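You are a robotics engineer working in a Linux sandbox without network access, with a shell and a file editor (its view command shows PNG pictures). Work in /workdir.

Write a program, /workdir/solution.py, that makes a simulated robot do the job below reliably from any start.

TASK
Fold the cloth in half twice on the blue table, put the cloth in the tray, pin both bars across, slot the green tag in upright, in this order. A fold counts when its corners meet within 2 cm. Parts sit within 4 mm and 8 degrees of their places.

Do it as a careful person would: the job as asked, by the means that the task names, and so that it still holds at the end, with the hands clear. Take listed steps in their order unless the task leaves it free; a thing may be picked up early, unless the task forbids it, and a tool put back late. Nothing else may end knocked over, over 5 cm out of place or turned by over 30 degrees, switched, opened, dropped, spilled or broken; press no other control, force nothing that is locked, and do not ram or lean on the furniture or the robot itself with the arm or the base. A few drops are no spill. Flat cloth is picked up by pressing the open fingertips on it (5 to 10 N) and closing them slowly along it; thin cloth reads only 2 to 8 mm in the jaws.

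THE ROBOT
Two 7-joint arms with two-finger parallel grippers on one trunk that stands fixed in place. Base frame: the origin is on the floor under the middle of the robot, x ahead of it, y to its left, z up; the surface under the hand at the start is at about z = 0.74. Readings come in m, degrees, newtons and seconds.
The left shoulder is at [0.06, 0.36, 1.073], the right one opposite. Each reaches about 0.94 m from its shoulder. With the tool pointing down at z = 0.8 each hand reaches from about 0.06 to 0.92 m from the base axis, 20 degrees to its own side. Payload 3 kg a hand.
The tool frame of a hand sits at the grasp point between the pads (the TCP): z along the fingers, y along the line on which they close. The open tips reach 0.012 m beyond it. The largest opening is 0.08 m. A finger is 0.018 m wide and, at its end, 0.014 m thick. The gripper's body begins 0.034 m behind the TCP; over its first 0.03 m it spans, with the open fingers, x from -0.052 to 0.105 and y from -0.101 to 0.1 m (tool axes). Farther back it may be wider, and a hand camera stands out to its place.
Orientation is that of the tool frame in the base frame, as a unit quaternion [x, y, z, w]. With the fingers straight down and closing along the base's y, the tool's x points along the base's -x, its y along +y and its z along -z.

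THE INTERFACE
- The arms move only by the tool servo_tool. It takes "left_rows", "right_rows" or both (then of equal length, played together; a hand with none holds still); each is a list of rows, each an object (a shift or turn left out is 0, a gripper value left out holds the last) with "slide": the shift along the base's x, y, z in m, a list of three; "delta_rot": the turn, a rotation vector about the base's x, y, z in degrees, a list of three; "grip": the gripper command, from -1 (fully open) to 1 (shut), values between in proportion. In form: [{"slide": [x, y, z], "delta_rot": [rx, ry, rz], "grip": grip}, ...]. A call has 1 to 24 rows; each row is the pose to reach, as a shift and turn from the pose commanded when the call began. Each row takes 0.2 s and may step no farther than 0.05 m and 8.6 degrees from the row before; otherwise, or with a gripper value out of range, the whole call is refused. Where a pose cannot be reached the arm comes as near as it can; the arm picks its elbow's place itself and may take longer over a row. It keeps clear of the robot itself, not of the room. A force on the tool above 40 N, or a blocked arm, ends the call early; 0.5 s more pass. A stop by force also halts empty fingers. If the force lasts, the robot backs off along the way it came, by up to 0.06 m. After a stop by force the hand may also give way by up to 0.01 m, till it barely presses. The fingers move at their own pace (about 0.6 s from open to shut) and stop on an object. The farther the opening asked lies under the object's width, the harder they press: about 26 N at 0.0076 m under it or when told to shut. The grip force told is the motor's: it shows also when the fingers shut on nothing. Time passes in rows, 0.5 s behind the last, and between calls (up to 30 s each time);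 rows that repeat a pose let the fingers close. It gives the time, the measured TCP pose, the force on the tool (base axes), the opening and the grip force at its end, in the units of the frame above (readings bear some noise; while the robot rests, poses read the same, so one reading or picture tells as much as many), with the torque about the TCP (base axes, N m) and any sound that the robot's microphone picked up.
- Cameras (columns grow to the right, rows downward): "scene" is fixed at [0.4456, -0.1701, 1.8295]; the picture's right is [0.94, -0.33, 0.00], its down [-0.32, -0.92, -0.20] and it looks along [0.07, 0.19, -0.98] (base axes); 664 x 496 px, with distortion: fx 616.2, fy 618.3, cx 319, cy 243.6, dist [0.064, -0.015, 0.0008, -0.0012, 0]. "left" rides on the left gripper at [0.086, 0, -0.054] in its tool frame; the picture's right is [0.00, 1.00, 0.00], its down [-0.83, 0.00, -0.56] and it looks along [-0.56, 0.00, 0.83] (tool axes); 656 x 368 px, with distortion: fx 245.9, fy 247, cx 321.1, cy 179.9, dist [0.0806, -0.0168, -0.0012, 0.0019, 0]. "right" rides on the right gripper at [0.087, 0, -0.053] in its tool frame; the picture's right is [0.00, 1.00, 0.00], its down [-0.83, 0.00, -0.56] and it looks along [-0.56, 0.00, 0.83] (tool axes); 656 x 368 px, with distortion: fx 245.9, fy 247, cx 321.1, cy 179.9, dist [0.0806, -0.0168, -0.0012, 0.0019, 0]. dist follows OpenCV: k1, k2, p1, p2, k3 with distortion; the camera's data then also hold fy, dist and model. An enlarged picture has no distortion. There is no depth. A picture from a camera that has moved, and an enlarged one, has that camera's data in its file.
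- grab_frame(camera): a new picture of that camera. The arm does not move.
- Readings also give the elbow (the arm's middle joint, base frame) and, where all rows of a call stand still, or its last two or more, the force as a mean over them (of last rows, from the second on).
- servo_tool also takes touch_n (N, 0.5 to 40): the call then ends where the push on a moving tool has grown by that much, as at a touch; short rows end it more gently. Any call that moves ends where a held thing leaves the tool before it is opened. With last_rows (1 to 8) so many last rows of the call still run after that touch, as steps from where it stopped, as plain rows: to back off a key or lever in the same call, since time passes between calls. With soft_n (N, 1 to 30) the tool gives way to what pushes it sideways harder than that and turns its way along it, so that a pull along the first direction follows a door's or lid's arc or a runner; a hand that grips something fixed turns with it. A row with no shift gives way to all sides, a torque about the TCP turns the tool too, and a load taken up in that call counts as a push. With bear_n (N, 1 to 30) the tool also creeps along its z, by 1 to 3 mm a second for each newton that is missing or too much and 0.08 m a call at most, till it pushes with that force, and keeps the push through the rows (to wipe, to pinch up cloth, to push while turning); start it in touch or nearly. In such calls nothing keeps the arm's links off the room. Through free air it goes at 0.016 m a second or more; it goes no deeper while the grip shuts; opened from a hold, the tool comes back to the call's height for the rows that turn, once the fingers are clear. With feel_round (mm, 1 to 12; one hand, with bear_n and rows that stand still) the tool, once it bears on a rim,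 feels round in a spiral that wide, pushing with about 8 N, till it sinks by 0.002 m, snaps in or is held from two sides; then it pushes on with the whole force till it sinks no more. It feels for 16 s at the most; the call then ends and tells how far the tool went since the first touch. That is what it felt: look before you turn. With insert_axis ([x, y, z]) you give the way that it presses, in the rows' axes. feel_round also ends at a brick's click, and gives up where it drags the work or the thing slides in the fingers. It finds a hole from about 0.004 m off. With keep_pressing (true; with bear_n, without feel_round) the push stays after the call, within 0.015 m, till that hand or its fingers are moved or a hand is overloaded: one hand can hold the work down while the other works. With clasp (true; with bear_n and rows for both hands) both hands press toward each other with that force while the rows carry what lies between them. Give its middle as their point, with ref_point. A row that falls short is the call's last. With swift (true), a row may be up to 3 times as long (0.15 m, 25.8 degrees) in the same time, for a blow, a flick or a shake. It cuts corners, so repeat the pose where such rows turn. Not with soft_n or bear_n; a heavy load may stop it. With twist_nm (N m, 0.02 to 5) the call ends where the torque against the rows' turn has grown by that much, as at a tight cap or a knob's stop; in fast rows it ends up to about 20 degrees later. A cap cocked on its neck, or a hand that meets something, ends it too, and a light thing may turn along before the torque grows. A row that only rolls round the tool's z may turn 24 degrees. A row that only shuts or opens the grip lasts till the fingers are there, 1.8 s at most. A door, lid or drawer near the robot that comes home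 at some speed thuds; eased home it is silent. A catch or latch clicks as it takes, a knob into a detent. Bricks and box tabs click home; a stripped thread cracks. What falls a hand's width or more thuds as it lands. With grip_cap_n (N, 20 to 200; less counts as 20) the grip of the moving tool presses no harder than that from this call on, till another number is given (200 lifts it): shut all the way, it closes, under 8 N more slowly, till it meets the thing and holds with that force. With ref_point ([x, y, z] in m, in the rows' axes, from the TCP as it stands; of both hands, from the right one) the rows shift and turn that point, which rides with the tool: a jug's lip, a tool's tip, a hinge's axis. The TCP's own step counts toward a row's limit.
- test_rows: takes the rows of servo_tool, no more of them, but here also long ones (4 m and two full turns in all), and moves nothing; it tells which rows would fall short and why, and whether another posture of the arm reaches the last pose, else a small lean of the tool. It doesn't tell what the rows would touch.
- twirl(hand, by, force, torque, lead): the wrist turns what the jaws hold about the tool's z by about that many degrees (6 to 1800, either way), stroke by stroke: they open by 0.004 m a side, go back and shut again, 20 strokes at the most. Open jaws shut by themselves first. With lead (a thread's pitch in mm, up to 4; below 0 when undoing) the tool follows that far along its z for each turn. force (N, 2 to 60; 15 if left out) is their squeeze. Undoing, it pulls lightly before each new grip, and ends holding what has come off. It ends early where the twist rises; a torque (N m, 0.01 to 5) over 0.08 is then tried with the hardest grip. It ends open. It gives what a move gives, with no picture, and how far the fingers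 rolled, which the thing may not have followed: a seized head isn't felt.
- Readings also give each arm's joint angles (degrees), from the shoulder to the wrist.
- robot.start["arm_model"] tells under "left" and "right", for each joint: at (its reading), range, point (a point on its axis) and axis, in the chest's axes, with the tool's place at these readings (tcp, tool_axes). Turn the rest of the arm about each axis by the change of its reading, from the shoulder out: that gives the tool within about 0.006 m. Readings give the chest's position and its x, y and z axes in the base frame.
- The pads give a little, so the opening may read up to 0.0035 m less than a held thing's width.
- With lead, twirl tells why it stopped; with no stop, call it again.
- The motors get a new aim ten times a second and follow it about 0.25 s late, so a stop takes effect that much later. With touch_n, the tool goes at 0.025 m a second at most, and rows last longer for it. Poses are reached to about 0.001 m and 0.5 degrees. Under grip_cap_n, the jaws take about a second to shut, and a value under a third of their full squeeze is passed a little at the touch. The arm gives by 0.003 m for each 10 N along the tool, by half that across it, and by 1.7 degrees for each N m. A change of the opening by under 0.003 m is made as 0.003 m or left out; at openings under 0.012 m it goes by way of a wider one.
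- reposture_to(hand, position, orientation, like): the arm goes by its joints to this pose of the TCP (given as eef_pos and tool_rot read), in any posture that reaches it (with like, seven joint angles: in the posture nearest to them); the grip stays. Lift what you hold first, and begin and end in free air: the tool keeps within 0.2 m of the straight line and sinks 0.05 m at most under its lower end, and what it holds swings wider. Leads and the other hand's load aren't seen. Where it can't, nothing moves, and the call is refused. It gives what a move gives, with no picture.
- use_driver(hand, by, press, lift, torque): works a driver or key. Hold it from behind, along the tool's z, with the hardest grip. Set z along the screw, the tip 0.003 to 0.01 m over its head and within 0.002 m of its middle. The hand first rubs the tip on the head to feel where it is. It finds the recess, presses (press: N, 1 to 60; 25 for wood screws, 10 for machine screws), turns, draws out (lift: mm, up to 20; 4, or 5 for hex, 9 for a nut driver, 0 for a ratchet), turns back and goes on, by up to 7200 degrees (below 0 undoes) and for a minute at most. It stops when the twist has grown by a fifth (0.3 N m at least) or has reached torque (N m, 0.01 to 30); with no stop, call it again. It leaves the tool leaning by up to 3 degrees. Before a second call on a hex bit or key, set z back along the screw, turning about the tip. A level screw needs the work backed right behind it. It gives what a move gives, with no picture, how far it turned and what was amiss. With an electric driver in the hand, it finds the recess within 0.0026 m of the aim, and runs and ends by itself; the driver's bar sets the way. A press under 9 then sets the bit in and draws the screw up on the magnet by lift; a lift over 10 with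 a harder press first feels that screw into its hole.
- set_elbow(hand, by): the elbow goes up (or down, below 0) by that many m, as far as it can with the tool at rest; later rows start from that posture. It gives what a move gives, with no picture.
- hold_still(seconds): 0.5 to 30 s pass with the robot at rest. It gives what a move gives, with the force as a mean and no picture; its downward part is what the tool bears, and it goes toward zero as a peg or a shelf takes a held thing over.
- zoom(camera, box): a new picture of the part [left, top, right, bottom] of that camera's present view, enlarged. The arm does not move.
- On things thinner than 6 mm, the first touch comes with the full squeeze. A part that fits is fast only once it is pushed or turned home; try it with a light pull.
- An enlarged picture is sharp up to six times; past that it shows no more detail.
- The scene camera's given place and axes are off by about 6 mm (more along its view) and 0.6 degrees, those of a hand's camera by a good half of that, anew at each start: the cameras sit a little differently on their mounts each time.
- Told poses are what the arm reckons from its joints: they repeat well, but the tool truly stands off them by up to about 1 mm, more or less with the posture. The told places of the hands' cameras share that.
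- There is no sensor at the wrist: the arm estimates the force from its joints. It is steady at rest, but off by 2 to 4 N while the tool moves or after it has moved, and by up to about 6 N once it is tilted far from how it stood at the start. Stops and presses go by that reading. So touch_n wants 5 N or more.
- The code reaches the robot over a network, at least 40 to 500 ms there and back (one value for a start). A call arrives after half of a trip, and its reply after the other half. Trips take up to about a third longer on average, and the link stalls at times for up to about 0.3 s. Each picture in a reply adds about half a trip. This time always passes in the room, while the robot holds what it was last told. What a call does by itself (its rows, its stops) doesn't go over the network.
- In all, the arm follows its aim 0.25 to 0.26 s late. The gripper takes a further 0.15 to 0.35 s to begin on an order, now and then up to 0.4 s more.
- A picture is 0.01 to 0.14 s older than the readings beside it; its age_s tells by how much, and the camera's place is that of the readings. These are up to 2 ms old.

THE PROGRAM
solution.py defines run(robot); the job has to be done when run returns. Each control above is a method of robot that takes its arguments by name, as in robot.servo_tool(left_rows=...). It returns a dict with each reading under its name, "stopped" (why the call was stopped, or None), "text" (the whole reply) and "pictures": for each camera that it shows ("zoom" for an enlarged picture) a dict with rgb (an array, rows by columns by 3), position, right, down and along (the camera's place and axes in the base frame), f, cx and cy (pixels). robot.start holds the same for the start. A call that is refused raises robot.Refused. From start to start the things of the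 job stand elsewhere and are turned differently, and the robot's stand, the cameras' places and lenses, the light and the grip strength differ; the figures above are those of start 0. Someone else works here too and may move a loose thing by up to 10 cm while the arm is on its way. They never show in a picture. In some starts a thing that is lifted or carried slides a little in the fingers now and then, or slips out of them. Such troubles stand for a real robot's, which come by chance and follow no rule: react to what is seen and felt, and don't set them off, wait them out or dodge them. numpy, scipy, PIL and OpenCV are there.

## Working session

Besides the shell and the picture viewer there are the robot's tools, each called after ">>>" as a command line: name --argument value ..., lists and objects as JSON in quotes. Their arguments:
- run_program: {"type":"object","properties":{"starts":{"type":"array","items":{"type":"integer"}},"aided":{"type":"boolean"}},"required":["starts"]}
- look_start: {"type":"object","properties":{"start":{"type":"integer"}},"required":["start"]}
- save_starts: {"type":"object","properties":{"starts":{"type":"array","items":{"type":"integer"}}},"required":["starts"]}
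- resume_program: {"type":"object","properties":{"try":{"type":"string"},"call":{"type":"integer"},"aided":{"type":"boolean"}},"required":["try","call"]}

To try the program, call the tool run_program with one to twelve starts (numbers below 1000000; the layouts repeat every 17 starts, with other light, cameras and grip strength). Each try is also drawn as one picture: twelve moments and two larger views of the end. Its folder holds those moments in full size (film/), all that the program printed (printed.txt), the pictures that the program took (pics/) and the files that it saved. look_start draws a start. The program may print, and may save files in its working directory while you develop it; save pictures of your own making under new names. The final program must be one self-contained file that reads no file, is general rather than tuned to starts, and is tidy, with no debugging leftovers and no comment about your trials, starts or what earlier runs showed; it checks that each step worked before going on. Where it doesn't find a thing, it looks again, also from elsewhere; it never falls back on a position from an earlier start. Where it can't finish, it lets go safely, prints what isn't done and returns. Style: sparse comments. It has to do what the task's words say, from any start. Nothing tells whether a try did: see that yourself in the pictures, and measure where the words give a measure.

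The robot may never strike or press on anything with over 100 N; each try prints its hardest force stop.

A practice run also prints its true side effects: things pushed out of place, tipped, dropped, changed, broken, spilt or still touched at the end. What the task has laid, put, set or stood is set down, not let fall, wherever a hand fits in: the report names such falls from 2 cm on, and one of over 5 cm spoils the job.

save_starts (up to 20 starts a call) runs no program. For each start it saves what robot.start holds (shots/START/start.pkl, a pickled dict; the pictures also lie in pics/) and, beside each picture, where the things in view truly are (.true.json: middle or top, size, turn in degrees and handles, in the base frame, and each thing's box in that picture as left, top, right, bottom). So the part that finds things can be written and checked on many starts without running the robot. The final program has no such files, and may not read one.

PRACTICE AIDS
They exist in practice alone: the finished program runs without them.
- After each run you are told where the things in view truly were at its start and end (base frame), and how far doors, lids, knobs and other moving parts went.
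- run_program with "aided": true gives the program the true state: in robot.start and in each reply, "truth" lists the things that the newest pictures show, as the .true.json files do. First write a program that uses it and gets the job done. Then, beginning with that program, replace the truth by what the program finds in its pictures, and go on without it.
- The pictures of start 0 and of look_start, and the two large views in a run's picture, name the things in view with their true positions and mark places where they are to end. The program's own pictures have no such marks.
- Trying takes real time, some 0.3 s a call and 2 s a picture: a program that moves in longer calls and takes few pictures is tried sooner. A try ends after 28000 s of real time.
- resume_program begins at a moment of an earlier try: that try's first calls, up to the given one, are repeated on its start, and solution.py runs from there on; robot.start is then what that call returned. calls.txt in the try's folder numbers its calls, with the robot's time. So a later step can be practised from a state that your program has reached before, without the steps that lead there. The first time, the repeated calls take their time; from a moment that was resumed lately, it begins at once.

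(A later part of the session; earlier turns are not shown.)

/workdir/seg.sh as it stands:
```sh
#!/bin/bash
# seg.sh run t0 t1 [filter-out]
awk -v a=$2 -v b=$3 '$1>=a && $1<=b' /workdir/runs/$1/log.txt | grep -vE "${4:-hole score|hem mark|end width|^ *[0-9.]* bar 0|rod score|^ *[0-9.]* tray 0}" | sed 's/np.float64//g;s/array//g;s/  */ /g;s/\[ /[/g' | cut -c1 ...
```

```bash
cd /workdir; sed -n 294,512p src/e_job.py
```

```text
            self.bars[0] = level(arms.place("right") + middle - point, middle[2]), course
            raise
        self.bars.pop(0)
        return slide

    # The first fold

    def check_cloth_held(self):
        if not all(0.001 < self.arms.width(hand) < 0.012 for hand in HANDS):
            raise Mishap("the cloth is not in both hands")

    def pinch_midline(self):
        """Gathers both ends of the midline; the jaws stand a little askew, as the cloth's corners do."""
        arms, empty = self.arms, HANDS
        ends, course = self.cloth_ends(CLOTH[0]), self.cloth[1] + 90
        for width, force in ((0.044, 5), (0.05, 7), (0.056, 8)):
            arms.move({hand: (level(ends[hand] - SIDE[hand] * 0.026 * heading(course), TABLE + 0.022),
                              opposed(hand, course - 12, 5)) for hand in empty}, step=0.025, width=width)
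            for hand in empty:
                arms.shift([hand], -0.014 * Z, step=0.002, touch_n=5)
            arms.grip(empty, [width, width, *np.linspace(width, 0, 9), 0, 0], bear_n=force, grip_cap_n=40)
            empty = [hand for hand in HANDS if arms.width(hand) <= 0.001]
            if not empty:
                break
            note("MISHAP midline", empty)  # dbg
            arms.shift(empty, 0.015 * Z)
        self.check_cloth_held()
        arms.move({hand: (arms.place(hand) + 0.045 * Z, opposed(hand, course, 5)) for hand in HANDS}, step=0.012)
        arms.shift(HANDS, 0.085 * Z, step=0.012)
        self.check_cloth_held()

    def pinch_fold(self, ends):
        """Takes the folded strip up again, sliding the fingers up to its fold; a hand that misses goes lower."""
        arms, yaw, empty = self.arms, self.cloth[1], HANDS
        across, along = heading(yaw), heading(yaw + 90)
        inset = 0.033 if np.linalg.norm(ends["left"] - ends["right"]) > 0.3 else 0.018
        for depth in (0.05, 0.0525, 0.054):
            arms.move({hand: (level(ends[hand] - 0.056 * across - SIDE[hand] * inset * along, TABLE + 0.067),
                              opposed(hand, yaw + 90, 5)) for hand in empty}, width=0.04)
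            arms.trace(empty, [-depth * Z, 0.01 * across - depth * Z], 0.01)
            if max(arms.place(hand)[2] for hand in empty) > TABLE + 0.022:
                raise Mishap("the fingers met something on the cloth")
            with suppress(Mishap):
                arms.grip(empty, [0.03, 0.02, 0.01, 0], grip_cap_n=40)
            empty = [hand for hand in HANDS if arms.width(hand) <= 0.001]
            if not empty:
                break
            note("MISHAP pinch", empty)  # dbg
            arms.grip(empty, [0.04])
        self.check_cloth_held()
        arms.trace(HANDS, [0.1 * t * across + 0.123 * (1 - (1 - t) ** 1.3) * Z for t in np.linspace(0.1, 1, 10)], 0.013)
        self.check_cloth_held()
        way = arms.place("left") - arms.place("right")
        slack = (CLOTH[1] - 2 * inset) * unit(way) - way
        if slack @ way > 0.002:
            arms.move({hand: (arms.place(hand) + SIDE[hand] * 0.45 * slack, arms.turn(hand)) for hand in HANDS},
                      step=0.01)

    def drape(self, middle, yaw):
        """Lays the cloth that hangs by its fold down as a strip, trailing the hems so that none curls."""
        arms, paths = self.arms, {}
        start = level(middle + 0.1 * heading(yaw), TABLE + 0.139)
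        arms.swing(HANDS, arms.between(), start, yaw + 90 - bearing(arms.place("left") - arms.between()), pace=3)
        chain = spin(Z, yaw).apply([(0, 0, -0.012), (-0.045, 0, -0.026), (-0.08, 0, -0.037), (-0.15, 0, -0.119)])
        for hand in HANDS:
            paths[hand] = [(*leaning(hand, point, opposed(hand, yaw + 90, 5), point), None)
                           for point in arms.place(hand) + walk(chain, 0.01)]
        self.cloth = middle, yaw
        arms.play(paths)
        arms.grip(HANDS, [0.04, 0.04])
        arms.shift(HANDS, 0.1 * Z, step=0.025)
        strip(self, "draped")  # dbg

    def fold_lengthwise(self):
        self.pinch_midline()
        self.drape(self.spot(0.23, 0.22, TABLE), 0)

    # The second fold

    def lay_out_rod(self):
        """Lays a bar across the table's near edge, to fold the strip over."""
        self.arms.home("left")
        self.take_bar()
        place = self.spot(*ROD_PLACE)
        self.set_bar_down(place, 0)
        self.arms.settle("right")
        middle, course, flat, _ = self.locate_bar(place - 0.02 * X)
        if not flat or np.linalg.norm(middle - place) > 0.015 or abs(wrap(course, 180)) > 3:
            self.bars.insert(0, (middle, course))
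            raise Mishap("the bar does not lie where it was put")
        self.rod = middle, wrap(course, 180)

    def check_rod(self):
        """If the rod no longer lies flat and square at the table's edge, the strip is taken off it for a new start."""
        if self.locate_rod() and abs(self.rod[1]) < 12 and np.linalg.norm(self.rod[0] - self.spot(*ROD_PLACE)) < 0.05:
            return
        note("MISHAP rod", self.rod)  # dbg
        self.attempt(self.clear_strip, *HANDS)
        self.bars.insert(0, self.rod)
        self.attempt(self.lay_out_rod, "right", tries=6)

    def clear_strip(self):
        self.pinch_fold(self.cloth_ends(CLOTH[0] / 2))
        self.drape(self.spot(0.245, 0.22, TABLE), 0)

    def drape_over_rod(self):
        """Lays the strip across the rod, till it lies so nearly right that the rod can make up the rest."""
        for _ in range(5):
            ends = self.cloth_ends(CLOTH[0] / 2)
            middle, course = self.rod
            miss = spin(Z, -course).apply(self.cloth[0] - middle) - ON_ROD
            note("REL strip miss", np.round(miss[:2] * 1000, 1), "yaw", round(self.cloth[1] - course, 1))  # dbg
            if -0.025 < miss[0] < 0.022 and abs(miss[1]) < 0.04 and abs(self.cloth[1] - course) < 15:
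                return
            self.pinch_fold(ends)
            V = globals().get("VAR", {}).pop("off", (0, 0, 0)); middle = middle + vec(V[0], V[1], 0) / 1000; course += V[2]  # dbg
            self.drape(middle + spin(Z, course).apply(ON_ROD + 0.003 * X), course)
            self.check_rod()
        raise GiveUp("the strip does not come to lie over the bar")

    def square_rod(self):
        """Slides the held rod to its place under the strip, as each new pinch would shift the fold."""
        (middle, course), yaw = self.rod, self.cloth[1]
        goal = level(self.cloth[0] - spin(Z, yaw).apply(ON_ROD), middle[2])
        if np.linalg.norm(goal - middle) > 0.008 or abs(yaw - course) > 3:
            self.rod = goal, yaw
            self.arms.swing(["right"], middle, goal + 0.002 * Z, yaw - course, step=0.004, pace=1.5)
            strip(self, "squared")  # dbg

    def rod_axes(self):
        """The way the held rod points, and the way that the cloth is laid down across it."""
        course = yaw_of(self.arms.turn("right"))
        return heading(course), heading(course - 90)

    def leg_tip(self, side, length):
        """Where a leg's corners hang, if it is that long and that far ahead of the rod."""
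        along, ahead = self.rod_axes()
        return self.arms.place("right") + EDGE * along + side * ahead - length * Z

    def level_rod(self):
        """Tilts the right hand till the rod, which may have sagged in the fingers, is level."""
        arms, length = self.arms, self.offset + BAR[0] / 2
        position, (along, ahead) = arms.place("right"), self.rod_axes()
        tip = position + length * along + (TABLE - BAR_GRIP) * Z
        arms.grip(["left"], [0.06, 0.06])
        arms.rise("left", position[2] + 0.03)
        arms.go("left", position + (SPAN + 0.17) * along + 0.04 * Z, facing(bearing(-along), BAR_PITCH))
        for _ in range(4):
            sag = find_sag(arms.look("left", tip - 0.09 * Z, bearing(-along), -30, 0.24), tip, ahead)
            note("REL sag", round(sag * 1000, 1))  # dbg
            check(self, "held", "right")  # dbg
            if abs(sag) < 0.004:
                return
            arms.go("right", position, spin(ahead, np.clip(np.degrees(sag / length), -2, 8)) * arms.turn("right"))
        raise Mishap("the rod does not come level")

    def measure_leg(self):
        """How far the front leg hangs below the hand, by a low view and one from above."""
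        arms, usual = self.arms, self.leg_tip(0.019, 0.198)
        position, (along, _) = arms.place("right"), self.rod_axes()
        views = [arms.look("left", usual, bearing(-along), -30, 0.26, True)]
        say(self, "A")  # dbg
        arms.go("left", position + (SPAN + 0.11) * along + 0.03 * Z, facing(bearing(-along), BAR_PITCH))
        arms.go("left", position + SPAN * along + 0.03 * Z, rest=2)
        views.append(arms.zoom("left", usual))
        tips = [find_leg_tip(view, usual, along) for view in views]
        slopes = [(tip - view.eye) @ along / (view.eye - tip)[2] for tip, view in zip(tips, views)]
        length = (position - usual)[2] + (tips[1] - tips[0]) @ along / (slopes[0] - slopes[1])
        note("REL leg", round(length * 1000, 1))  # dbg
        if not 0.15 < length < 0.25:
            raise Mishap("the cloth does not hang as it should")
        return length

    def clamp(self):
        """Levels the rod and measures the cloth on it; then the left hand grips the rod through the cloth."""
        arms = self.arms
        self.level_rod()
        self.leg = self.measure_leg()
        arms.shift(["left"], -0.026 * Z, step=0.013)
        arms.grip(["left"], [*np.repeat([0.048, 0.04, 0.035, 0.031, 0.028], 2), 0], grip_cap_n=40)
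        if abs(arms.width("left") - BAR[1] - 0.003) > 0.005:
            raise Mishap("the left hand missed the rod")
        usual, along = self.leg_tip(-0.025, LEGS - self.leg), self.rod_axes()[0]
        self.back_tip = (find_leg_tip(arms.zoom("left", usual), usual, along) - arms.place("right")) @ along
        say(self, "C")  # dbg
        note("REL back", np.round(self.back_tip * 1000, 1))  # dbg

    def unclamp(self):
        arms, along = self.arms, self.rod_axes()[0]
        arms.grip(["left"], [0.044])
        arms.trace(["left"], [0.014 * along + 0.02 * Z, 0.07 * along + 0.09 * Z], 0.025)

    def grip_rod(self):
        arms = self.arms
        middle, course = self.rod
        self.offset = ROD_GRIP
        point, turn = level(middle - ROD_GRIP * heading(course), BAR_GRIP), facing(course, BAR_PITCH)
        arms.home("left")
        arms.go("right", level(middle + 0.07 * heading(course), 0.92), turn, width=0.04)
        arms.settle("right")
        self.close_on_bar(point, turn, 0.04)
        if abs(self.bar_slide()) > 0.008:
            raise Mishap("the rod was moved")

    def stroke_fold(self):
        """Strokes the fold back along the rod, lest the upper layer creep out over the lower one when lifted."""
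        arms, (middle, course) = self.arms, self.rod
        along = heading(course)
        start = level(middle + ((self.cloth[0] - middle) @ along - 0.028) * along, TABLE + 0.035)
        arms.home("left")
        arms.go("right", level(start, 0.88), facing(course, BAR_PITCH), width=0)
        arms.settle("right")
        arms.go("right", start + 0.025 * Z, step=0.02)
        arms.trace(["right"], [-0.025 * Z, -0.025 * Z - 0.039 * along], 0.004)
        arms.rise("right", 0.84)
        strip(self, "dragged")  # dbg

    def lift_strip(self):
        """Lifts the rod with the strip hanging over it."""
```

```bash
cd /workdir; cat src/a_base.py src/d_arms.py src/f_run.py
```

```text
"""Fold a cloth twice, lay it in the tray, pin both bars across it and slot the green tag in.

The second fold is made over one of the bars, which then carries the cloth to the tray.
"""
import re
from contextlib import suppress
from itertools import permutations, product

import cv2
import numpy as np
from scipy.ndimage import map_coordinates, median_filter
from scipy.optimize import least_squares
from scipy.spatial.transform import Rotation

X, Y, Z = np.eye(3)
HANDS = ("left", "right")
SIDE = {"left": 1, "right": -1}
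SHOULDER = {"left": np.array([0.06, 0.36, 1.073]), "right": np.array([0.06, -0.36, 1.073])}
CAMERA = np.array([0.086, 0, -0.054])
CAMERA_AXES = np.array([[0, 1, 0], [-0.83, 0, -0.56], [-0.56, 0, 0.83]])
FINGER_ROW = 228
STRETCH = 0.705

TABLE = 0.74
CLOTH = (0.26, 0.36)
BAR = (0.25, 0.022)
BAR_HEIGHT = 0.016
HOLE = 0.113
BAR_GRIP = TABLE + 0.0155
BAR_PITCH = -6
ROD_GRIP = 0.085
ON_ROD = np.array([0.047, -0.025, 0])
ROD_PLACE = (0.052, 0.233, TABLE + BAR_HEIGHT)
SPAN = 0.16
EDGE = 0.195
LEGS = 0.338
HEM_CREEP = 0.004
HANG = 0.995
MEET = 0.02
SLACKS = (-0.001, 0, 0.001, 0.002)
RETAKE_SHIFT = (0.006, -0.007)
TRAY = (0.257, 0.207)
RIM = TABLE + 0.035
PINS = (-0.05, 0.05)
POCKET = -0.135
TAG = (0.05, 0.07)
TAG_THICKNESS = 0.004
TAG_TOP = TABLE + 0.075
TAG_GRIP = TAG_TOP - 0.012


class GiveUp(Exception):
    """The job cannot be finished."""


class Mishap(Exception):
    """A move did not go as planned; the step may be tried again."""


def vec(*values):
    return np.array(values, float)


def unit(v):
    return v / np.linalg.norm(v)


def level(p, z):
    return vec(p[0], p[1], z)


def heading(yaw):
    return vec(np.cos(np.radians(yaw)), np.sin(np.radians(yaw)), 0)


def bearing(v):
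    return float(np.degrees(np.arctan2(v[1], v[0])))


def wrap(angle, period=360):
    return (angle + period / 2) % period - period / 2


def spin(axis, angle):
    return Rotation.from_rotvec(axis * angle, degrees=True)


def facing(yaw, pitch=0.0):
    """Fingers down and closing across `yaw`; the camera rides behind, and rises with `pitch`."""
    return spin(Z, yaw) * spin(Y, pitch + 180)


def yaw_of(turn):
    return bearing(turn.apply(Y)) - 90


def wrist_yaw(hand, turn):
    """The yaw of a turn, counted within the range that this wrist can sweep."""
    centre = -90 if hand == "left" else 70
    return centre + wrap(yaw_of(turn) - centre)


def opposed(hand, course, pitch):
    """The turn with which the hands face each other, the right one looking along `course`."""
    return facing(course - 180 * (hand == "left"), pitch)


def walk(offsets, step):
    """Evenly spaced points along a chain of offsets from the origin."""
    chain = np.array([np.zeros(3), *offsets])
    way = np.r_[0, np.cumsum(np.linalg.norm(np.diff(chain, axis=0), axis=1))]
    marks = np.linspace(0, way[-1], int(np.ceil(way[-1] / step)) + 1)[1:]
    return np.transpose([np.interp(marks, way, part) for part in chain.T])


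def opening(width):
    return float(np.clip(1 - width / 0.04, -1, 1))


def outside(a, b, size):
    """Signed distance from the outline of a centred rectangle."""
    return np.maximum(np.abs(a) - size[0] / 2, np.abs(b) - size[1] / 2)


def gap_to(points, thing, size):
    """Signed distance from the outline of a thing, given as (middle, heading)."""
    offset = points - thing[0]
    return outside(offset @ heading(thing[1]), offset @ heading(thing[1] + 90), size)


def stretch(hand, position, turn):
    """How far the wrist is from the shoulder in this pose."""
    along = turn.apply(Z)
    offset = position - 0.207 * along - SHOULDER[hand]
    return float(np.hypot(offset @ along, np.linalg.norm(np.cross(offset, along)) - 0.088))


def leaning(hand, position, turn, pivot, axis=None, most=40):
    """The pose, swung about the pivot no further than it takes to bring it within reach."""
    outward = np.cross(level(pivot - SHOULDER[hand], 0), Z)
    axis = unit(outward) if axis is None else axis * np.sign(axis @ outward)
    for angle in range(most + 1):
        swing = spin(axis, angle)
        pose = pivot + swing.apply(position - pivot), swing * turn
        if stretch(hand, *pose) <= STRETCH:
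            break
    return pose


class Arms:
    """Moves and cameras, in poses of the base frame."""

    def __init__(self, robot):
        self.robot, self.reading = robot, robot.start
        self.mount = {hand: np.zeros(6) for hand in HANDS}
        self.gains = {camera: white_balance(picture["rgb"]) for camera, picture in robot.start["pictures"].items()}

    def place(self, hand):
        return vec(*self.reading[hand + "_eef_pos"])

    def turn(self, hand):
        return Rotation.from_quat(self.reading[hand + "_tool_rot"])

    def pose(self, hand):
        return self.place(hand), self.turn(hand)

    def width(self, hand):
        return self.reading[hand + "_grip_width"]

    def holds(self, hand):
        return self.reading[hand + "_grip_force"] > 5 and self.width(hand) > 0.001

    def play(self, paths, **options):
        """Runs rows of (position, turn, width or None); True if a touch ended them."""
        first, alarms = 0, 0
        while first < len(next(iter(paths.values()))):
            rows = {hand: path[first:first + 24] for hand, path in paths.items()}
            orders = {hand + "_rows": [self.row(hand, *row) for row in rows[hand]] for hand in rows}
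            self.reading = self.robot.servo_tool(**orders, **options)
            stop = self.reading["stopped"] or ("out of reach" if "out of reach" in self.reading["text"] else "")
            moved(self, rows, stop)  # dbg
            # Cloth that shifts in the jaws is reported as lost, though they still read its thickness.
            alarm = re.search(r"row (\d+) \((\w+) hand\): the held thing left", stop)
            if alarm and self.width(alarm[2]) > 0.001 and alarms < 4:
                first, alarms = first + int(alarm[1]) - 1, alarms + 1
            elif "as much as was asked" in stop:
                return True
            elif stop:
                raise Mishap(stop)
            else:
                first += 24
        return False

    def row(self, hand, position, turn, width):
        start, start_turn = self.pose(hand)
        row = {"slide": (position - start).tolist(),
               "delta_rot": (turn * start_turn.inv()).as_rotvec(degrees=True).tolist()}
        return row if width is None else dict(row, grip=opening(width))

    def move(self, goals, step=0.04, width=None, rest=0, **options):
        """Takes hands straight to their (position, turn), never twisting a wrist the short way past its stop."""
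        legs, count = {}, 1
        for hand, (position, turn) in goals.items():
            start, start_turn = self.pose(hand)
            yaws = wrist_yaw(hand, start_turn), wrist_yaw(hand, turn)
            tilt = spin(Z, -yaws[0]) * start_turn
            change = (spin(Z, -yaws[1]) * turn * tilt.inv()).as_rotvec(degrees=True)
            legs[hand] = (start, position - start, yaws[0], yaws[1] - yaws[0], tilt, change)
            count = max(count, np.linalg.norm(position - start) / step,
                        (abs(yaws[1] - yaws[0]) + np.linalg.norm(change)) / 8)
        shares = list(np.linspace(0, 1, int(np.ceil(count)) + 1)[1:]) + [1] * rest
        return self.play({hand: [(start + t * way, spin(Z, yaw + t * twist) * spin(change, t) * tilt, width)
                                 for t in shares]
                          for hand, (start, way, yaw, twist, tilt, change) in legs.items()}, **options)

    def go(self, hand, position, turn=None, **options):
        return self.move({hand: (position, self.turn(hand) if turn is None else turn)}, **options)

    def lower(self, hand, goal, step=0.005, force=9):
        """Feels its way down to the goal; False if something is in the way. A single stop may be noise."""
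        for _ in range(2):
            if not self.go(hand, goal, step=step, touch_n=force) or self.place(hand)[2] < goal[2] + 0.003:
                return True
        return False

    def shift(self, hands, way, **options):
        return self.move({hand: (self.place(hand) + way, self.turn(hand)) for hand in hands}, **options)

    def trace(self, hands, offsets, step=0.012, **options):
        """Shifts hands at an even pace through a chain of offsets from where they are."""
        self.play({hand: [(self.place(hand) + point, self.turn(hand), None) for point in walk(offsets, step)]
                   for hand in hands}, **options)

    def between(self):
        return (self.place("left") + self.place("right")) / 2

    def swing(self, hands, start, goal, angle, step=0.02, pace=4):
        """Gently carries a point of what the hands hold from start to goal, turning it about the upright."""
        angle = wrap(angle)
        count = int(np.pi / 2 * max(np.linalg.norm(goal - start) / step, abs(angle) / pace, 2))
        paths = {hand: [] for hand in hands}
        for t in [*(0.5 - 0.5 * np.cos(np.linspace(0, np.pi, count + 2)[1:])), 1, 1]:
            for hand in hands:
                position, turn = self.pose(hand)
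                point = start + t * (goal - start) + spin(Z, t * angle).apply(position - start)
                paths[hand].append((*leaning(hand, point, spin(Z, t * angle) * turn, point), None))
        self.play(paths)

    def grip(self, hands, widths, **options):
        self.play({hand: [(*self.pose(hand), width) for width in widths] for hand in hands}, **options)

    def rise(self, hand, height):
        position, turn = self.pose(hand)
        if position[2] < height - 0.005:
            self.go(hand, level(position, height), step=0.025)

    def let_go(self, *hands):
        """Sets down what the hands hold, and lifts them off it."""
        held = [hand for hand in hands if self.holds(hand)]
        drop = min((self.place(hand)[2] - BAR_GRIP for hand in held), default=0)
        if drop > 0.005:
            with suppress(Mishap):
                self.shift(held, -drop * Z, step=0.005, touch_n=8)
        for hand in hands:
            with suppress(Mishap):
                self.grip([hand], [np.clip(self.width(hand) + 0.012, 0.034, 0.08)] * 2)
            with suppress(Mishap):
                self.rise(hand, 0.88)

    def home(self, *hands):
        for hand in hands:
            self.rise(hand, 0.92)
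        self.move({hand: (vec(0.42, SHOULDER[hand][1] * 1.4, 1.05), facing(0)) for hand in hands}, width=0.08)
        for hand in hands:
            self.settle(hand)

    def view(self, camera, fingers=True):
        reply = self.robot.grab_frame(camera=camera)
        picture = reply["pictures"][camera]
        saw(self, camera, reply)  # dbg
        if camera == "scene":
            return View(picture, self.gains[camera])
        return View(picture, self.gains[camera], self.mount[camera], self.width(camera) if fingers else np.inf)

    def zoom(self, hand, point):
        """An enlarged view round a point, by the hand's camera."""
        position, turn = self.pose(hand)
        lens, half = self.robot.start["pictures"][hand], np.array([120, 70])
        ray = CAMERA_AXES @ (turn.inv().apply(point - position) - CAMERA)
        pixel = lens["f"] * ray[:2] / ray[2] + (lens["cx"], lens["cy"])
        pixel = np.clip(pixel, half, lens["rgb"].shape[1::-1] - half).astype(int)
        reply = self.robot.zoom(camera=hand, box=np.r_[pixel - half, pixel + half].tolist())
        saw(self, hand, reply, "z")  # dbg
        return View(reply["pictures"]["zoom"], self.gains[hand], self.mount[hand])

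    def settle(self, hand, pace=360):
        """Brings the elbow back over the line from shoulder to tool, where the joints have most room."""
        position, turn = self.pose(hand)
        joints, out = vec(*self.reading[hand + "_joint angles"]), bearing(position - SHOULDER[hand])
        change = vec(-SIDE[hand] * out, 0, 0, joints[3], 0, 45, SIDE[hand] * (wrist_yaw(hand, turn) - out)) - joints
        drift = np.abs(change[[0, 2, 4]]).max()
        for share in np.linspace(0, 1, int(np.ceil((drift - 15) / pace)) + 1)[1:] if drift > 15 else ():
            with suppress(self.robot.Refused):
                self.reading = self.robot.reposture_to(
                    hand=hand, position=position.tolist(), orientation=turn.as_quat().tolist(),
                    like=(joints + share * change).tolist())
                moved(self, [hand], "settle")  # dbg

    def look(self, hand, target, yaw, pitch, distance, close=False, **options):
        """A view of the target by the hand's camera, which faces along `yaw`."""
        turn, slant = facing(yaw, pitch), np.radians(25 - pitch)
        eye = target + distance * (Z * np.cos(slant) - heading(yaw) * np.sin(slant))
        self.rise(hand, 0.88)
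        self.go(hand, *leaning(hand, eye - turn.apply(CAMERA), turn, target), rest=1, **options)
        return self.zoom(hand, target) if close else self.view(hand)


def run(robot):
    job = Job(robot)
    try:
        job.work()
    except (GiveUp, Mishap, robot.Refused) as trouble:
        print(f"Not done: {', '.join(job.to_do)} ({trouble}).")
        with suppress(robot.Refused):
            job.arms.let_go(*HANDS)
    else:
        print("Done.")
    with suppress(Mishap, robot.Refused):
        job.arms.home(*HANDS)
```

```bash
cd /workdir; cat src/c_find.py; W=170 ./seg.sh 127_start160 400 540
```

```text
def cloth_cover(plan):
    """1 on the cloth, white and stripes alike, and 0 on the table."""
    blue, table = plan.rgb[..., 2], table_colour(plan)[2]
    white = np.percentile(blue[plan.seen], 97) if plan.seen.any() else 255
    cover = ramp(blue, 0.7 * table + 0.3 * white, 0.4 * table + 0.6 * white + 1)
    return cover * (contrast(plan.rgb, 2, 0) > -0.1)


def find_table(view):
    """The blue table's near right corner."""
    def shape(a, b):
        d = np.maximum(-a, -b) / 0.008
        return -d * np.exp(-d * d)

    plan = Plan(view, vec(0.4, -0.33, TABLE), (0.3, 0.35), 0.003)
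    place, _, score = plan.match(blueness(plan.rgb), shape, 0.2, [0])
    return place if score > 0.42 else None


def find_cloth(view, near, reach, width=CLOTH[0]):
    """The middle and the turn of the cloth, lying open or as a strip of that width."""
    plan = Plan(view, level(near, TABLE + 0.002), np.array(CLOTH) / 2 + reach + 0.03, 0.003)
    cover = plan.blur(cloth_cover(plan), 0.003)
    place, yaw, score = plan.match(cover, edge_shape((width, CLOTH[1]), 0.02), 0.26, range(-30, 31, 2))
    return (place, yaw) if score > 0.25 else None


def find_cloth_end(view, near, outward, width):
    """The middle of a short edge of the flat cloth; that of a strip may be rucked up on the fold's side."""
    plan = Plan(view, level(near, TABLE + 0.002), (0.07, width / 2 + 0.04), 0.0005, outward)
    cover = (plan.blur(cloth_cover(plan), 0.001) > 0.5).astype(np.uint8)
    labels = cv2.connectedComponents(cv2.morphologyEx(cover, cv2.MORPH_CLOSE, np.ones((21, 21))))[1]
    cover = (labels > 0) & (labels == labels[20, plan.half[1]])
    rows, columns = np.nonzero(cv2.morphologyEx(cover.astype(np.uint8), cv2.MORPH_OPEN, np.ones((13, 13))))
    corners = []
    for side in (-1, 1):
        column = plan.half[1] + side * width / 2 / plan.step
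        reach = rows + side * columns
        if not len(reach):
            return None
        tip = reach > reach.max() - 0.008 / plan.step
        corner = rows[tip].max(), side * (side * columns[tip]).max()
        if np.hypot(corner[0] - plan.half[0], corner[1] - column) > 0.05 / plan.step or not plan.seen[corner]:
            return None
        corners.append(plan.at(*corner))
    note("  end width", round(np.linalg.norm(corners[0] - corners[1]) * 1000))  # dbg
    lack = width - np.linalg.norm(corners[0] - corners[1])
    if abs(lack) < 0.015:
        return (corners[0] + corners[1]) / 2
    if width < CLOTH[0] and 0 < lack < 0.045:
        return max(corners, key=lambda corner: corner[0]) - np.copysign(width / 2, plan.second[0]) * plan.second
    return None


def find_leg_tip(view, near, along):
    """Where the outermost corner of a leg that hangs over the table appears, in the level plane through `near`."""
    plan = Plan(view, near, (0.07, 0.022), 0.0004, along)
    shade = cv2.blur(tint(plan, 2, 0), (1, 3))
    table = np.maximum(median_filter(shade, (1, 25)), np.percentile(shade, 70) - 0.15)
    cloth = cv2.morphologyEx(((shade < table - 0.05) & plan.seen).astype(np.uint8), cv2.MORPH_CLOSE, np.ones((9, 7)))
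    rows, columns = np.nonzero(patches(cloth, 300))
    if not len(rows) or rows.max() > len(shade) - 10:
        raise Mishap("the cloth is not seen hanging from the rod")
    return plan.at(rows.max() - 1, columns[rows > rows.max() - 0.008 / plan.step].mean())


def find_hem(view, near, along):
    """Both corners of a leg that has been laid down; each layer ends in a dark stripe with white beside it."""
    def band(image, first, last):
        return np.mean([np.roll(image, -k, 1) for k in range(first, last)], axis=0)

    plan = Plan(view, near, (0.045, 0.06), 0.0004, along, np.cross(along, Z))
    blue, light = tint(plan, 2, 1), np.log(plan.blur(plan.rgb[..., 0], 0.0004) + 4)
    darker = np.minimum(band(light, 3, 12), band(light, 14, 32)) - band(light, -9, -3)
    bluer = band(blue, -9, -3) - np.maximum(band(blue, 3, 32) + 0.1, np.median(blue[-20:]))
    hems = patches((darker > 0.3) & (bluer > 0.07) & plan.seen, 30)
    hems[:, -32:] = False
    top = np.nonzero(hems.any(1))[0].max(initial=0)
    hems[:, np.abs(np.arange(hems.shape[1]) - np.argmax(hems[max(top - 12, 0):].any(0)) + 10) > 45] = False
    rows = np.nonzero(hems.any(1))[0][-70:]
    if len(rows) < 40:
        return None
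    rise = np.gradient(light, axis=1)
    edge = median_filter([k + rise[row, k:k + 9].argmax() for row, k in zip(rows, hems[rows].argmax(1))], 5)
    edge, rows = np.interp(np.arange(rows[0], top + 1), rows, edge).astype(int), np.arange(rows[0], top + 1)
    # The upper layer's edge shows as a bright line across the stripe, or as a step in it.
    stripe = band(light, -9, -3)[rows, edge]
    marks = (stripe - median_filter(stripe, 15) + 0.1 * np.abs(np.gradient(edge)))[:-4]
    upper = marks.argmax() if marks.max() > 0.12 else len(rows) - 1
    note("  hem mark", round(marks.max(), 2))  # dbg
    return np.array([plan.at(rows[k], np.median(edge[max(k - 7, 0):max(k - 1, 1)]) - 13)
                     for k in (len(rows) - 1, upper)])


def follow_side(plan, corner):
    """Moves the top layer's corner onto that layer's side edge, if this shows as a thin dark line further in."""
    light = np.log(plan.blur(plan.rgb[..., 0], 0.0003) + 4)
    depth = np.minimum(np.roll(light, 4, 0), np.roll(light, -4, 0)) - light
    row, column = plan.index(corner)
    rows, ways = np.arange(8, int(row)), np.arange(8, 70)
    lines = np.max([np.median(map_coordinates(depth, np.broadcast_arrays(rows[:, None] + slope * ways, column + ways),
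                                              order=1), axis=1) for slope in np.linspace(-0.3, 0.3, 25)], axis=0)
    found = rows[lines > 0.05]
    return plan.at(found[0] + 4, column) if len(found) else corner


def find_corners(view, hem, along):
    """The folded cloth's four corners, given where the lower pair was laid.

    The top corner, white on white, is told by the first stripe that has no other one close behind it. A lower hem
    that sticks out shows as a blue margin; a lower corner that was hidden is taken to lie a little further in.
    """
    ahead = np.cross(along, Z)
    plan = Plan(view, hem[0] + 0.025 * ahead + 0.004 * Z, (0.04, 0.06), 0.0004, along, ahead)
    red, shade = plan.blur(plan.rgb[..., 0], 0.0005), tint(plan, 2, 0)
    bright = red > np.percentile(red, 85)
    overexposed = np.mean(view.picture["rgb"][..., 0] > 250) > 0.05
    least = np.median(red[bright]) * (0.9 if overexposed else 0.8)
    white = patches((red > least) & (shade < np.median(shade[bright]) + 0.07), 400)
    if not white.any():
        return None
    inside = cv2.morphologyEx(np.pad(white, 40).astype(np.uint8), cv2.MORPH_CLOSE, np.ones((1, 31)))[40:-40, 40:-40] > 0
    stripes = patches(inside & (shade > np.median(shade[white]) + 0.2), 150)
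    count, labels = cv2.connectedComponents(stripes.astype(np.uint8))
    ends = []
    for label in range(1, count):
        rows, columns = np.nonzero(labels == label)
        if rows.min() < 10:
            ends.append(plan.at(rows.max(), columns[rows > rows.max() - 25].mean()))
    ends.sort(key=lambda end: end @ ahead)
    tops = [end - 0.008 * ahead for end, following in zip(ends, ends[1:]) if (following - end) @ ahead > 0.0195]
    if not tops:
        return None
    rows, columns = np.nonzero(white)
    outermost = np.argmax(rows - columns)
    margin = patches(shade > np.median(shade[:, :20]) + 0.15, 150)[60:90]
    edge = plan.at(0, np.median((margin | white[60:90]).argmax(1)))
    if edge @ ahead < plan.at(0, np.median(white[60:90].argmax(1))) @ ahead - 0.002:
        note("  hem moved", round((edge @ ahead - min(hem @ ahead)) * 1000, 1))  # dbg
        hem = hem + np.clip(edge @ ahead - min(hem @ ahead), -0.012, 0.012) * ahead
    if np.linalg.norm(hem[0] - hem[1]) < 0.002:
        hem = hem[0], hem[0] + 0.003 * ahead - 0.003 * along
    corners = np.array([*hem, plan.at(rows[outermost], columns[outermost]), follow_side(plan, tops[0])])[:, :2]
    global DBG; DBG = plan, white, labels, corners  # dbg
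    note("REL corners", ((corners - hem[0][:2]) * 1000).round().tolist())  # dbg
    return corners


def find_tray(view, near, reach):
    """The middle of the tray's rim and its turn: first by its grey outline, then by the rim's bright line."""
    def rim_line(a, b):
        return np.exp(-(outside(a, b, TRAY) / 0.002) ** 2) * ((np.abs(a) < 0.11) | (np.abs(b) < 0.085))

    def misfit(pose):
        points = place + vec(pose[0], pose[1], 0) + spin(Z, yaw + pose[2]).apply(rim * (1 + pose[3]))
        return 1 - map_coordinates(lines, plan.index(points), order=1)

    plan = Plan(view, level(near, RIM), np.array(TRAY) / 2 + reach + 0.02, 0.002)
    tint = contrast(plan.rgb, 2, 0) / max(contrast(table_colour(plan), 2, 0), 0.05)
    grey = (1 - ramp(tint, 0.35, 0.75)) * (1 - cloth_cover(plan))
    place, yaw, score = plan.match(grey - 0.5, edge_shape(TRAY, 0.008), 0.18, range(-36, 37, 2))
    if score < 0.14:
        return None
    s0 = score  # dbg
    plan = Plan(view, place, np.array(TRAY) / 2 + 0.02, 0.001, heading(yaw))
    light = np.log(plan.rgb[..., 0] + plan.rgb[..., 1] + 10)
    lines = np.clip(plan.blur(light, 0.001) - plan.blur(light, 0.003), -0.1, 0.1) * 10
    place, yaw, score = plan.match(lines, rim_line, 0.145, np.arange(-2, 2.1, 0.5))
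    if score < 0.25:
        return None
    t = np.linspace(-0.42, 0.42, 80)
    rim = np.concatenate([np.c_[a + 0 * t, b + 0 * t, 0 * t] for a, b in ((t, 0.5), (t, -0.5), (0.5, t), (-0.5, t))])
    rim *= (*TRAY, 0)
    pose = least_squares(misfit, np.zeros(4), x_scale=(0.001, 0.001, 0.5, 0.01)).x
    note("tray", round(s0, 2), round(score, 2), pose * (1000, 1000, 1, 100))  # dbg
    return place + vec(pose[0], pose[1], 0), yaw + pose[2]


def bar_cover(plan):
    """1 on a bar, also where glare bleaches it; broad pale things such as wood are left out."""
    warmth, green = contrast(plan.rgb, 1, 2), plan.rgb[..., 1]
    broad = cv2.morphologyEx(((warmth > 0.02) & (green > 140)).astype(np.uint8), cv2.MORPH_OPEN,
                             np.ones((int(0.04 / plan.step),) * 2))
    return np.maximum(yellowness(plan.rgb), ramp(warmth, 0.04, 0.1) * ramp(green, 190, 215) * (1 - broad))


def find_bars(view, near, reach):
    """The middles and headings of the bars that lie flat on the table."""
    def shape(a, b):
        d = outside(a, b, BAR)
        return (d < 0) - 0.5 * (np.abs(d - 0.01) < 0.006)

    plan = Plan(view, level(near, TABLE + BAR_HEIGHT), (reach + 0.13,) * 2, 0.003)
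    yellow, bars = bar_cover(plan), []
    for _ in range(2):
        place, yaw, score = plan.match(yellow, shape, 0.15, range(0, 180, 3))
        note("bar", round(score, 2))  # dbg
        if score < 0.33:
            break
        yellow[gap_to(plan.points, (place, yaw), BAR) < 0.002] = 0
        bars.append((place, yaw))
    return bars


def find_hole(view, near, axis=X, across=None):
    """The middle of a bar's hole, in the plane of its top face."""
    def shape(a, b):
        r = np.hypot(a, b)
        ring, disc = (r > 0.0055) & (r < 0.009), r < 0.0045
        return ring / ring.sum() - disc / disc.sum()

    plan = Plan(view, near, (0.026, 0.02), 0.00025, axis, across)
    light = plan.rgb[..., 1] / max(np.percentile(plan.rgb[..., 1] * bar_cover(plan), 85), 60)
    warmth = contrast(plan.rgb, 1, 2)
    face = ramp(light, 0.65, 0.9) * ramp(warmth / np.clip(np.percentile(warmth, 80), 0.06, 0.25), 0.4, 0.8)
    place, _, score = plan.match(face, shape, 0.009, [0])
    note("  hole score", round(score, 2))  # dbg
    return place if score > 0.27 else None


def refine_bar(view, middle, course):
    """A bar's middle and heading by its two holes."""
    first, second = (find_hole(view, middle + end * HOLE * heading(course), heading(course)) for end in (-1, 1))
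    if first is None or second is None or abs(np.linalg.norm(second - first) - 2 * HOLE) > 0.007:
        return None
    return (first + second) / 2, bearing(second - first)


def find_rod(view, near, course):
    """The middle and heading of a bar of which only the near end shows from under the cloth."""
    def shape(a, b):
        d = np.maximum(-a, np.abs(b) - BAR[1] / 2) / 0.006
        return -d * np.exp(-d * d) * (a < 0.07)

    plan = Plan(view, near - 0.1 * heading(course), (0.15, 0.13), 0.0015, heading(course))
    end, course, score = plan.match(bar_cover(plan), shape, 0.075, range(-30, 31))
    note("  rod score", round(score, 2))  # dbg
    hole = find_hole(view, end + 0.012 * heading(course), heading(course)) if score > 0.25 else None
    return None if hole is None else (hole + HOLE * heading(course), course)


def find_sag(view, tip, ahead):
    """How far the lower edge of a rod's end face, seen from the front, lies under the given place."""
    plan = Plan(view, tip - 0.025 * Z, (0.045, 0.018), 0.0005, -Z, ahead)
    paint = (contrast(plan.rgb, 1, 2) > 0.45) & (np.abs(contrast(plan.rgb, 0, 1) - 0.12) < 0.17) & plan.seen
    rows = np.nonzero(paint.sum(1) > 0.008 / plan.step)[0]
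    if len(rows) < 5:
        raise Mishap("the rod's tip is not to be seen")
    return (tip - plan.at(rows.max(), 0))[2]


def is_pinned(view, middle, course):
    """Whether both ends of a bar lie on the rim at this place, judged by its far top edge in a slanted view."""
    plan = Plan(view, level(middle, RIM + BAR_HEIGHT), (0.04, 0.15), 0.0005, heading(course - 90))
    yellow = patches((bar_cover(plan) > 0.5) & plan.seen, 2000)
    rows, columns = np.nonzero(yellow)
    if not len(rows):
        return False
    across, along = (rows - plan.half[0]) * plan.step, (columns - plan.half[1]) * plan.step
    edges = [across[np.abs(along - end * 0.09) < 0.008].max(initial=-1) - BAR[1] / 2 - 0.002 for end in (-1, 1)]
    note("REL pinned", np.round(np.array([*edges, along.min() + BAR[0] / 2, along.max() - BAR[0] / 2]) * 1000, 1))  # dbg
    return np.abs([*edges, (along.min() + along.max()) / 2]).max() < 0.005


def find_green(view, near, reach, step=0.002):
    """The outline of the largest green patch, in the level plane through `near`."""
    plan = Plan(view, near, (reach + 0.04,) * 2, step)
    green = ((plan.blur(greenness(plan.rgb), step) > 0.5) & plan.seen).astype(np.uint8)
    outlines = cv2.findContours(green, cv2.RETR_EXTERNAL, cv2.CHAIN_APPROX_NONE)[0]
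    hull = max((cv2.convexHull(outline) for outline in outlines), key=cv2.contourArea, default=None)
    if hull is None or cv2.contourArea(hull) * step ** 2 < 1e-4:
        return None
    return plan.at(*hull[:, 0, ::-1].T)


def find_tag(view, near):
    """The middle and heading of the upright green tag's top edge, seen slantwise from one face."""
    ring = find_green(view, level(near, TAG_TOP), 0.04, 0.0004)
    if ring is None:
        return None
    away, sides = unit(level(ring.mean(0) - view.eye, 0)), []
    for a, b in permutations(ring, 2):
        beyond = np.cross(Z, unit(b - a))
        if abs(np.linalg.norm(b - a) - TAG[0]) < 0.005 and beyond @ away > 0.3 and ((ring - a) @ beyond).max() < 0.002:
            sides.append((np.linalg.norm(b - a), (a + b) / 2 - 0.001 * beyond, bearing(b - a)))
    return max(sides, key=lambda side: side[0])[1:] if sides else None


def find_fallen_tag(view, near):
    """The middle of the green tag if it lies flat, and the heading of its top end, where the lettering is."""
    ring = find_green(view, level(near, TABLE + TAG_THICKNESS), 0.1, 0.001)
    if ring is None:
        return None
    centre, size, turn = cv2.minAreaRect(ring[:, :2].astype(np.float32))
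    note("  fallen size", np.round(np.array(size) * 1000))  # dbg
    if np.abs(np.sort(size) - TAG).max() > 0.008:
        return None
    middle, course = level(centre, ring[0, 2]), turn + 90 * (size[1] > size[0])
    red = Plan(view, middle, (0.03, 0.02), 0.0005, heading(course)).rgb[..., 0]
    return middle, wrap(course + 180 * (red[:60].mean() > red[60:].mean()))
 400.0 mv r [599.2 171.9 809.9] w21.6 F[1 1 0] J[43 54 2 75 4 46 -49] STOP stopped in row 6 (right hand): the force on the tool changed by as much as was a
 401.2 mv r [599.2 172.1 809.8] w21.6 F[2 0 -1] J[43 54 2 75 4 46 -49] STOP stopped in row 3 (right hand): the force on the tool changed by as much as was a
 401.2 seat [3.68 -2.4 19.3 ]
 402.1 mv r [598.4 171.6 818.2] w21.6 F[1 0 -3] J[42 54 2 75 4 47 -49] 
 403.1 mv r [592.4 171.7 818.3] w21.6 F[2 0 0] J[43 53 2 77 4 46 -48] 
 405.0 mv r [592.7 172. 809.9] w21.6 F[-1 1 0] J[43 54 2 77 4 46 -48] STOP stopped in row 6 (right hand): the force on the tool changed by as much as was a
 406.2 mv r [593.1 172.2 809.9] w21.6 F[1 0 0] J[43 54 2 76 4 46 -48] STOP stopped in row 3 (right hand): the force on the tool changed by as much as was a
 406.2 seat [-2.42 -2.3 19.4 ]
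 407.1 mv r [593. 171.8 817.2] w21.6 F[1 1 -2] J[43 53 2 77 4 46 -48] 
 408.2 mv r [598.1 177.4 819.3] w21.6 F[1 2 -2] J[43 54 2 74 4 48 -48] 
 409.9 mv r [598.2 177.3 809.5] w21.6 F[1 0 0] J[43 55 2 74 3 47 -48] STOP stopped in row 5 (right hand): the force on the tool changed by as much as was a
 411.1 mv r [598.3 177.3 809.6] w21.6 F[1 0 -1] J[42 55 2 74 3 47 -48] STOP stopped in row 3 (right hand): the force on the tool changed by as much as was a
 411.1 seat [2.78 2.8 19.1 ]
 412.0 mv r [597.9 177. 817.5] w21.6 F[2 1 -1] J[42 54 2 74 3 48 -48] 
 413.1 mv r [593.2 178.1 818.7] w21.6 F[2 0 -2] J[43 54 2 75 3 47 -48] 
 414.8 mv r [593.6 177.6 809.5] w21.6 F[1 1 1] J[43 54 3 75 3 46 -48] STOP stopped in row 5 (right hand): the force on the tool changed by as much as was a
 416.2 mv r [593.6 177.6 809.5] w21.6 F[1 0 0] J[43 54 3 75 3 46 -48] STOP stopped in row 3 (right hand): the force on the tool changed by as much as was a
 416.2 seat [-1.92 3.1 19. ]
 417.1 mv r [593.3 177.2 817.8] w21.6 F[2 2 -1] J[43 54 3 75 3 47 -48] 
 418.1 mv r [595.6 169.4 819. ] w21.6 F[2 0 -2] J[42 53 3 77 3 46 -48] 
 419.9 mv r [595.4 169.3 810.3] w21.6 F[1 2 -1] J[42 54 3 77 3 46 -48] STOP stopped in row 5 (right hand): the force on the tool changed by as much as was a
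 421.2 mv r [595.6 169.5 810.3] w21.6 F[2 1 -2] J[42 54 3 76 3 46 -48] STOP stopped in row 4 (right hand): the force on the tool changed by as much as was a
 421.2 seat [0.08 -5. 19.8 ]
 422.1 mv r [594.5 168.3 817.9] w21.6 F[2 1 -2] J[42 53 3 77 3 46 -48] 
 423.1 mv r [596.5 179.7 817.9] w21.6 F[1 -2 -1] J[42 54 3 74 3 48 -48] 
 424.8 mv r [595.9 180.7 809.4] w21.6 F[1 -1 0] J[42 55 3 74 3 47 -48] STOP stopped in row 5 (right hand): the force on the tool changed by as much as was a
 426.0 mv r [596.4 180.7 809.4] w21.6 F[1 -1 -1] J[42 55 3 73 2 47 -48] STOP stopped in row 3 (right hand): the force on the tool changed by as much as was a
 426.0 seat [0.88 6.2 18.9 ]
 427.0 mv r [595.9 181.2 818.2] w21.6 F[1 1 -2] J[42 54 3 74 2 48 -47] 
 428.1 mv r [599. 168.4 818.4] w21.6 F[1 2 -3] J[41 53 3 76 2 47 -48] 
 429.7 mv r [599. 168.4 810.6] w21.6 F[1 1 0] J[41 54 3 76 2 46 -48] STOP stopped in row 5 (right hand): the force on the tool changed by as much as was a
 431.0 mv r [599.3 168.7 810.5] w21.6 F[2 0 -1] J[41 54 3 76 2 46 -48] STOP stopped in row 3 (right hand): the force on the tool changed by as much as was a
 431.0 seat [3.78 -5.8 20. ]
 431.8 mv r [599. 168.2 818. ] w21.6 F[2 0 -2] J[41 53 3 76 2 47 -48] 
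 432.9 mv r [592.2 169.3 818.9] w21.6 F[1 0 -2] J[42 52 4 78 2 46 -48] 
 434.7 mv r [592.4 169. 810.6] w21.6 F[3 0 -1] J[42 53 4 78 2 45 -48] STOP stopped in row 6 (right hand): the force on the tool changed by as much as was a
 435.9 mv r [592.2 168.7 810.6] w21.6 F[2 0 -2] J[41 53 4 78 2 45 -48] STOP stopped in row 3 (right hand): the force on the tool changed by as much as was a
 435.9 seat [-3.32 -5.8 20.1 ]
 436.8 mv r [591.8 168. 817.8] w21.6 F[2 1 -4] J[41 52 4 78 2 45 -48] 
 437.9 mv r [599. 180.8 819. ] w21.6 F[0 1 -1] J[42 55 4 73 2 48 -47] 
 439.7 mv r [598.8 180.7 809.4] w21.6 F[0 1 0] J[42 56 4 73 2 47 -47] STOP stopped in row 6 (right hand): the force on the tool changed by as much as was a
 440.9 mv r [598.9 180.7 809.4] w21.6 F[0 1 0] J[42 56 4 73 2 47 -47] STOP stopped in row 3 (right hand): the force on the tool changed by as much as was a
 440.9 seat [3.38 6.2 18.9 ]
 441.7 mv r [599. 181.1 818.4] w21.6 F[1 0 -1] J[42 55 4 73 2 48 -47] 
 442.8 mv r [592.2 180. 818.3] w21.6 F[1 -1 -2] J[42 54 4 75 2 47 -47] 
 444.4 mv r [592.9 180.5 809.6] w21.6 F[0 2 -1] J[42 55 4 74 2 46 -47] STOP stopped in row 5 (right hand): the force on the tool changed by as much as was a
 445.7 mv r [592.7 180.6 809.5] w21.6 F[0 0 0] J[42 55 4 74 1 46 -47] STOP stopped in row 3 (right hand): the force on the tool changed by as much as was a
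 445.7 seat [-2.82 6.1 19. ]
 446.8 mv r [591.9 180. 834.9] w21.6 F[2 2 0] J[42 52 4 75 1 49 -46] 
 449.4 mv r [508.5 -99.6 860.3] w21.6 F[1 0 -1] J[22 15 7 136 7 27 -67] 
 450.9 mv r [449.1 -174.8 835.2] w21.6 F[1 3 0] J[17 9 9 152 13 17 -77] 
 452.1 mv r [449.9 -174.9 785. ] w21.6 F[2 0 -1] J[18 18 8 150 17 10 -81] 
 454.0 mv r [448.7 -175.3 756.3] w21.6 F[2 1 1] J[15 24 10 148 18 5 -82] 
 455.3 mv r [448.5 -175.2 755.5] w39.6 F[2 0 -1] J[17 24 10 148 18 6 -82] 
 456.9 mv r [448.7 -115.2 861.1] w39.6 F[1 2 0] J[25 8 7 147 11 23 -68] 
 456.9 MISHAP <lambda> the bar did not go onto its pins
 458.4 mv r [448.6 -115. 861.2] w51.6 F[1 2 0] J[25 8 7 147 11 23 -68] 
 459.2 mv r [448.2 -115.3 879.3] w51.6 F[2 0 -1] J[25 5 7 147 11 26 -68] 
 462.7 mv r [434.5 -90.3 958.1] w79.6 F[0 2 -3] J[27 -3 8 140 4 48 32] 
 462.7 pic 044_r
 462.7 grip 0.085 []
 466.6 mv r [449.6 -173.8 825.6] w32.8 F[0 2 -1] J[14 11 11 152 13 16 -77] 
 468.1 mv r [450. -174.9 781. ] w32.8 F[2 0 -2] J[16 19 10 150 15 9 -80] 
 469.9 mv r [449.7 -175.2 754.8] w32.8 F[1 2 0] J[16 24 10 148 15 5 -80] 
 471.1 mv r [449.5 -175. 754.9] w21.6 F[1 1 -1] J[15 24 10 148 15 5 -81] 
 471.1 pic 045_r
 471.1 in hand [3.25 -0.5 0. ]
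 473.1 mv r [449. -175.8 794.3] w21.6 F[1 2 -1] J[16 16 10 150 15 11 -79] 
 474.5 mv r [508.6 -190.5 795. ] w21.6 F[1 1 -1] J[13 21 7 141 12 16 -81] 
 477.8 mv l [546.1 295.7 1023.7] w79.6 F[1 0 2] J[13 -6 -4 133 -7 54 -77] 
 477.8 pic 046_l
 481.5 mv l [419.5 504.3 1050. ] w79.6 F[2 -1 2] J[-11 -27 -10 149 -6 58 -17] 
 482.6 mv r [508.4 -190.7 835.3] w21.6 F[1 1 -2] J[12 14 8 142 10 22 -82] 
 484.7 mv r [574. 73.8 835.5] w0.0 F[2 0 0] J[34 38 6 102 2 37 -55] STOP stopped in row 7 (right hand): the held thing left the tool; the commanded pose 
 484.7 MISHAP <lambda> stopped in row 7 (right hand): the held thing left the tool; the commanded pose is now the measured one
 486.1 mv r [573.9 73.7 835.7] w34.0 F[2 1 0] J[34 38 6 102 2 37 -55] 
 487.2 mv r [573.3 73.9 880. ] w34.0 F[2 0 -2] J[33 33 7 102 2 41 -55] 
 490.7 mv r [714.7 -100.5 941.3] w79.6 F[1 1 -1] J[31 39 -13 81 11 66 16] 
 490.7 pic 047_r
 492.7 mv r [665.8 -99.2 1074.2] w79.6 F[0 -1 -1] J[34 23 -14 86 8 76 19] 
 492.7 pic 048_r
 495.6 mv r [543.4 91.9 957.2] w79.6 F[1 0 -1] J[49 28 -8 95 8 61 38] 
 495.6 pic 049_r
 495.6 MISHAP no holes
 498.2 mv r [553.7 80.7 957.8] w79.6 F[2 -1 -2] J[46 29 -4 94 2 62 -4] 
 498.2 pic 050_r
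 498.2 grip 0 []
 501.0 mv r [561.3 95.9 825.6] w39.6 F[1 0 1] J[38 41 5 97 -6 43 -50] 
 502.5 mv r [560.9 94.9 780.8] w39.6 F[1 0 -2] J[38 46 5 96 -6 39 -50] 
 504.4 mv r [560.5 94.3 755. ] w39.6 F[1 1 1] J[38 49 5 94 -6 37 -50] 
 505.6 mv r [560.5 94.3 754.9] w21.2 F[1 1 1] J[38 49 5 94 -6 37 -50] 
 505.6 MISHAP <lambda> the bar was missed
 507.1 mv r [560.5 94.2 754.9] w34.2 F[1 1 0] J[38 49 5 94 -6 37 -50] 
 508.9 mv r [560.6 94.8 880.8] w34.2 F[0 -1 -2] J[36 35 7 97 -6 48 -50] 
 512.4 mv r [546.5 94.9 956.4] w79.6 F[1 1 -1] J[49 29 -8 94 9 61 37] 
 512.4 pic 051_r
 512.4 MISHAP no holes
 515.0 mv r [556.3 81.7 958.1] w79.6 F[1 2 -1] J[45 29 -4 93 2 62 -4] 
 515.0 pic 052_r
 515.0 grip 0 []
 517.8 mv r [564.2 119. 825.6] w39.6 F[1 0 0] J[39 44 5 92 -5 45 -46] 
 519.3 mv r [564.1 118.9 780.4] w39.6 F[2 0 0] J[39 48 5 90 -6 41 -46] 
 520.9 mv r [563.8 118.7 755.7] w39.6 F[1 1 -2] J[40 51 5 89 -6 39 -46] 
 522.6 mv r [563.7 118.6 755.4] w0.8 F[1 1 -2] J[40 52 5 89 -6 39 -46] 
 522.6 MISHAP <lambda> the bar was missed
 524.0 mv r [563.7 118.7 755.9] w33.8 F[1 1 -2] J[40 51 5 89 -6 40 -46] 
 525.7 mv r [563.2 118.6 879.6] w33.8 F[1 1 -1] J[40 38 5 92 -4 50 -47] 
 529.2 mv r [549.2 119.1 958.7] w80.0 F[1 0 -2] J[50 32 -8 89 9 63 39] 
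 529.2 pic 053_r
 529.2 MISHAP no holes
 531.8 mv r [563.4 90.4 957.2] w80.0 F[0 2 0] J[44 31 -2 90 1 64 -4] 
 531.8 pic 054_r
 531.8 grip 0 []
 534.5 mv r [570.4 119.4 825.8] w40.0 F[0 0 -2] J[39 44 5 90 -4 46 -48] 
 535.9 mv r [569.8 118.8 780.8] w40.0 F[0 0 1] J[39 49 5 89 -5 42 -47] 
 537.8 mv r [570. 118.7 754.8] w40.0 F[-1 1 -2] J[39 52 4 87 -5 41 -47] 
 539.0 mv r [569.9 118.6 754.6] w0.0 F[-1 1 -2] J[39 52 4 87 -5 41 -47] 
 539.0 MISHAP <lambda> the bar was missed
```

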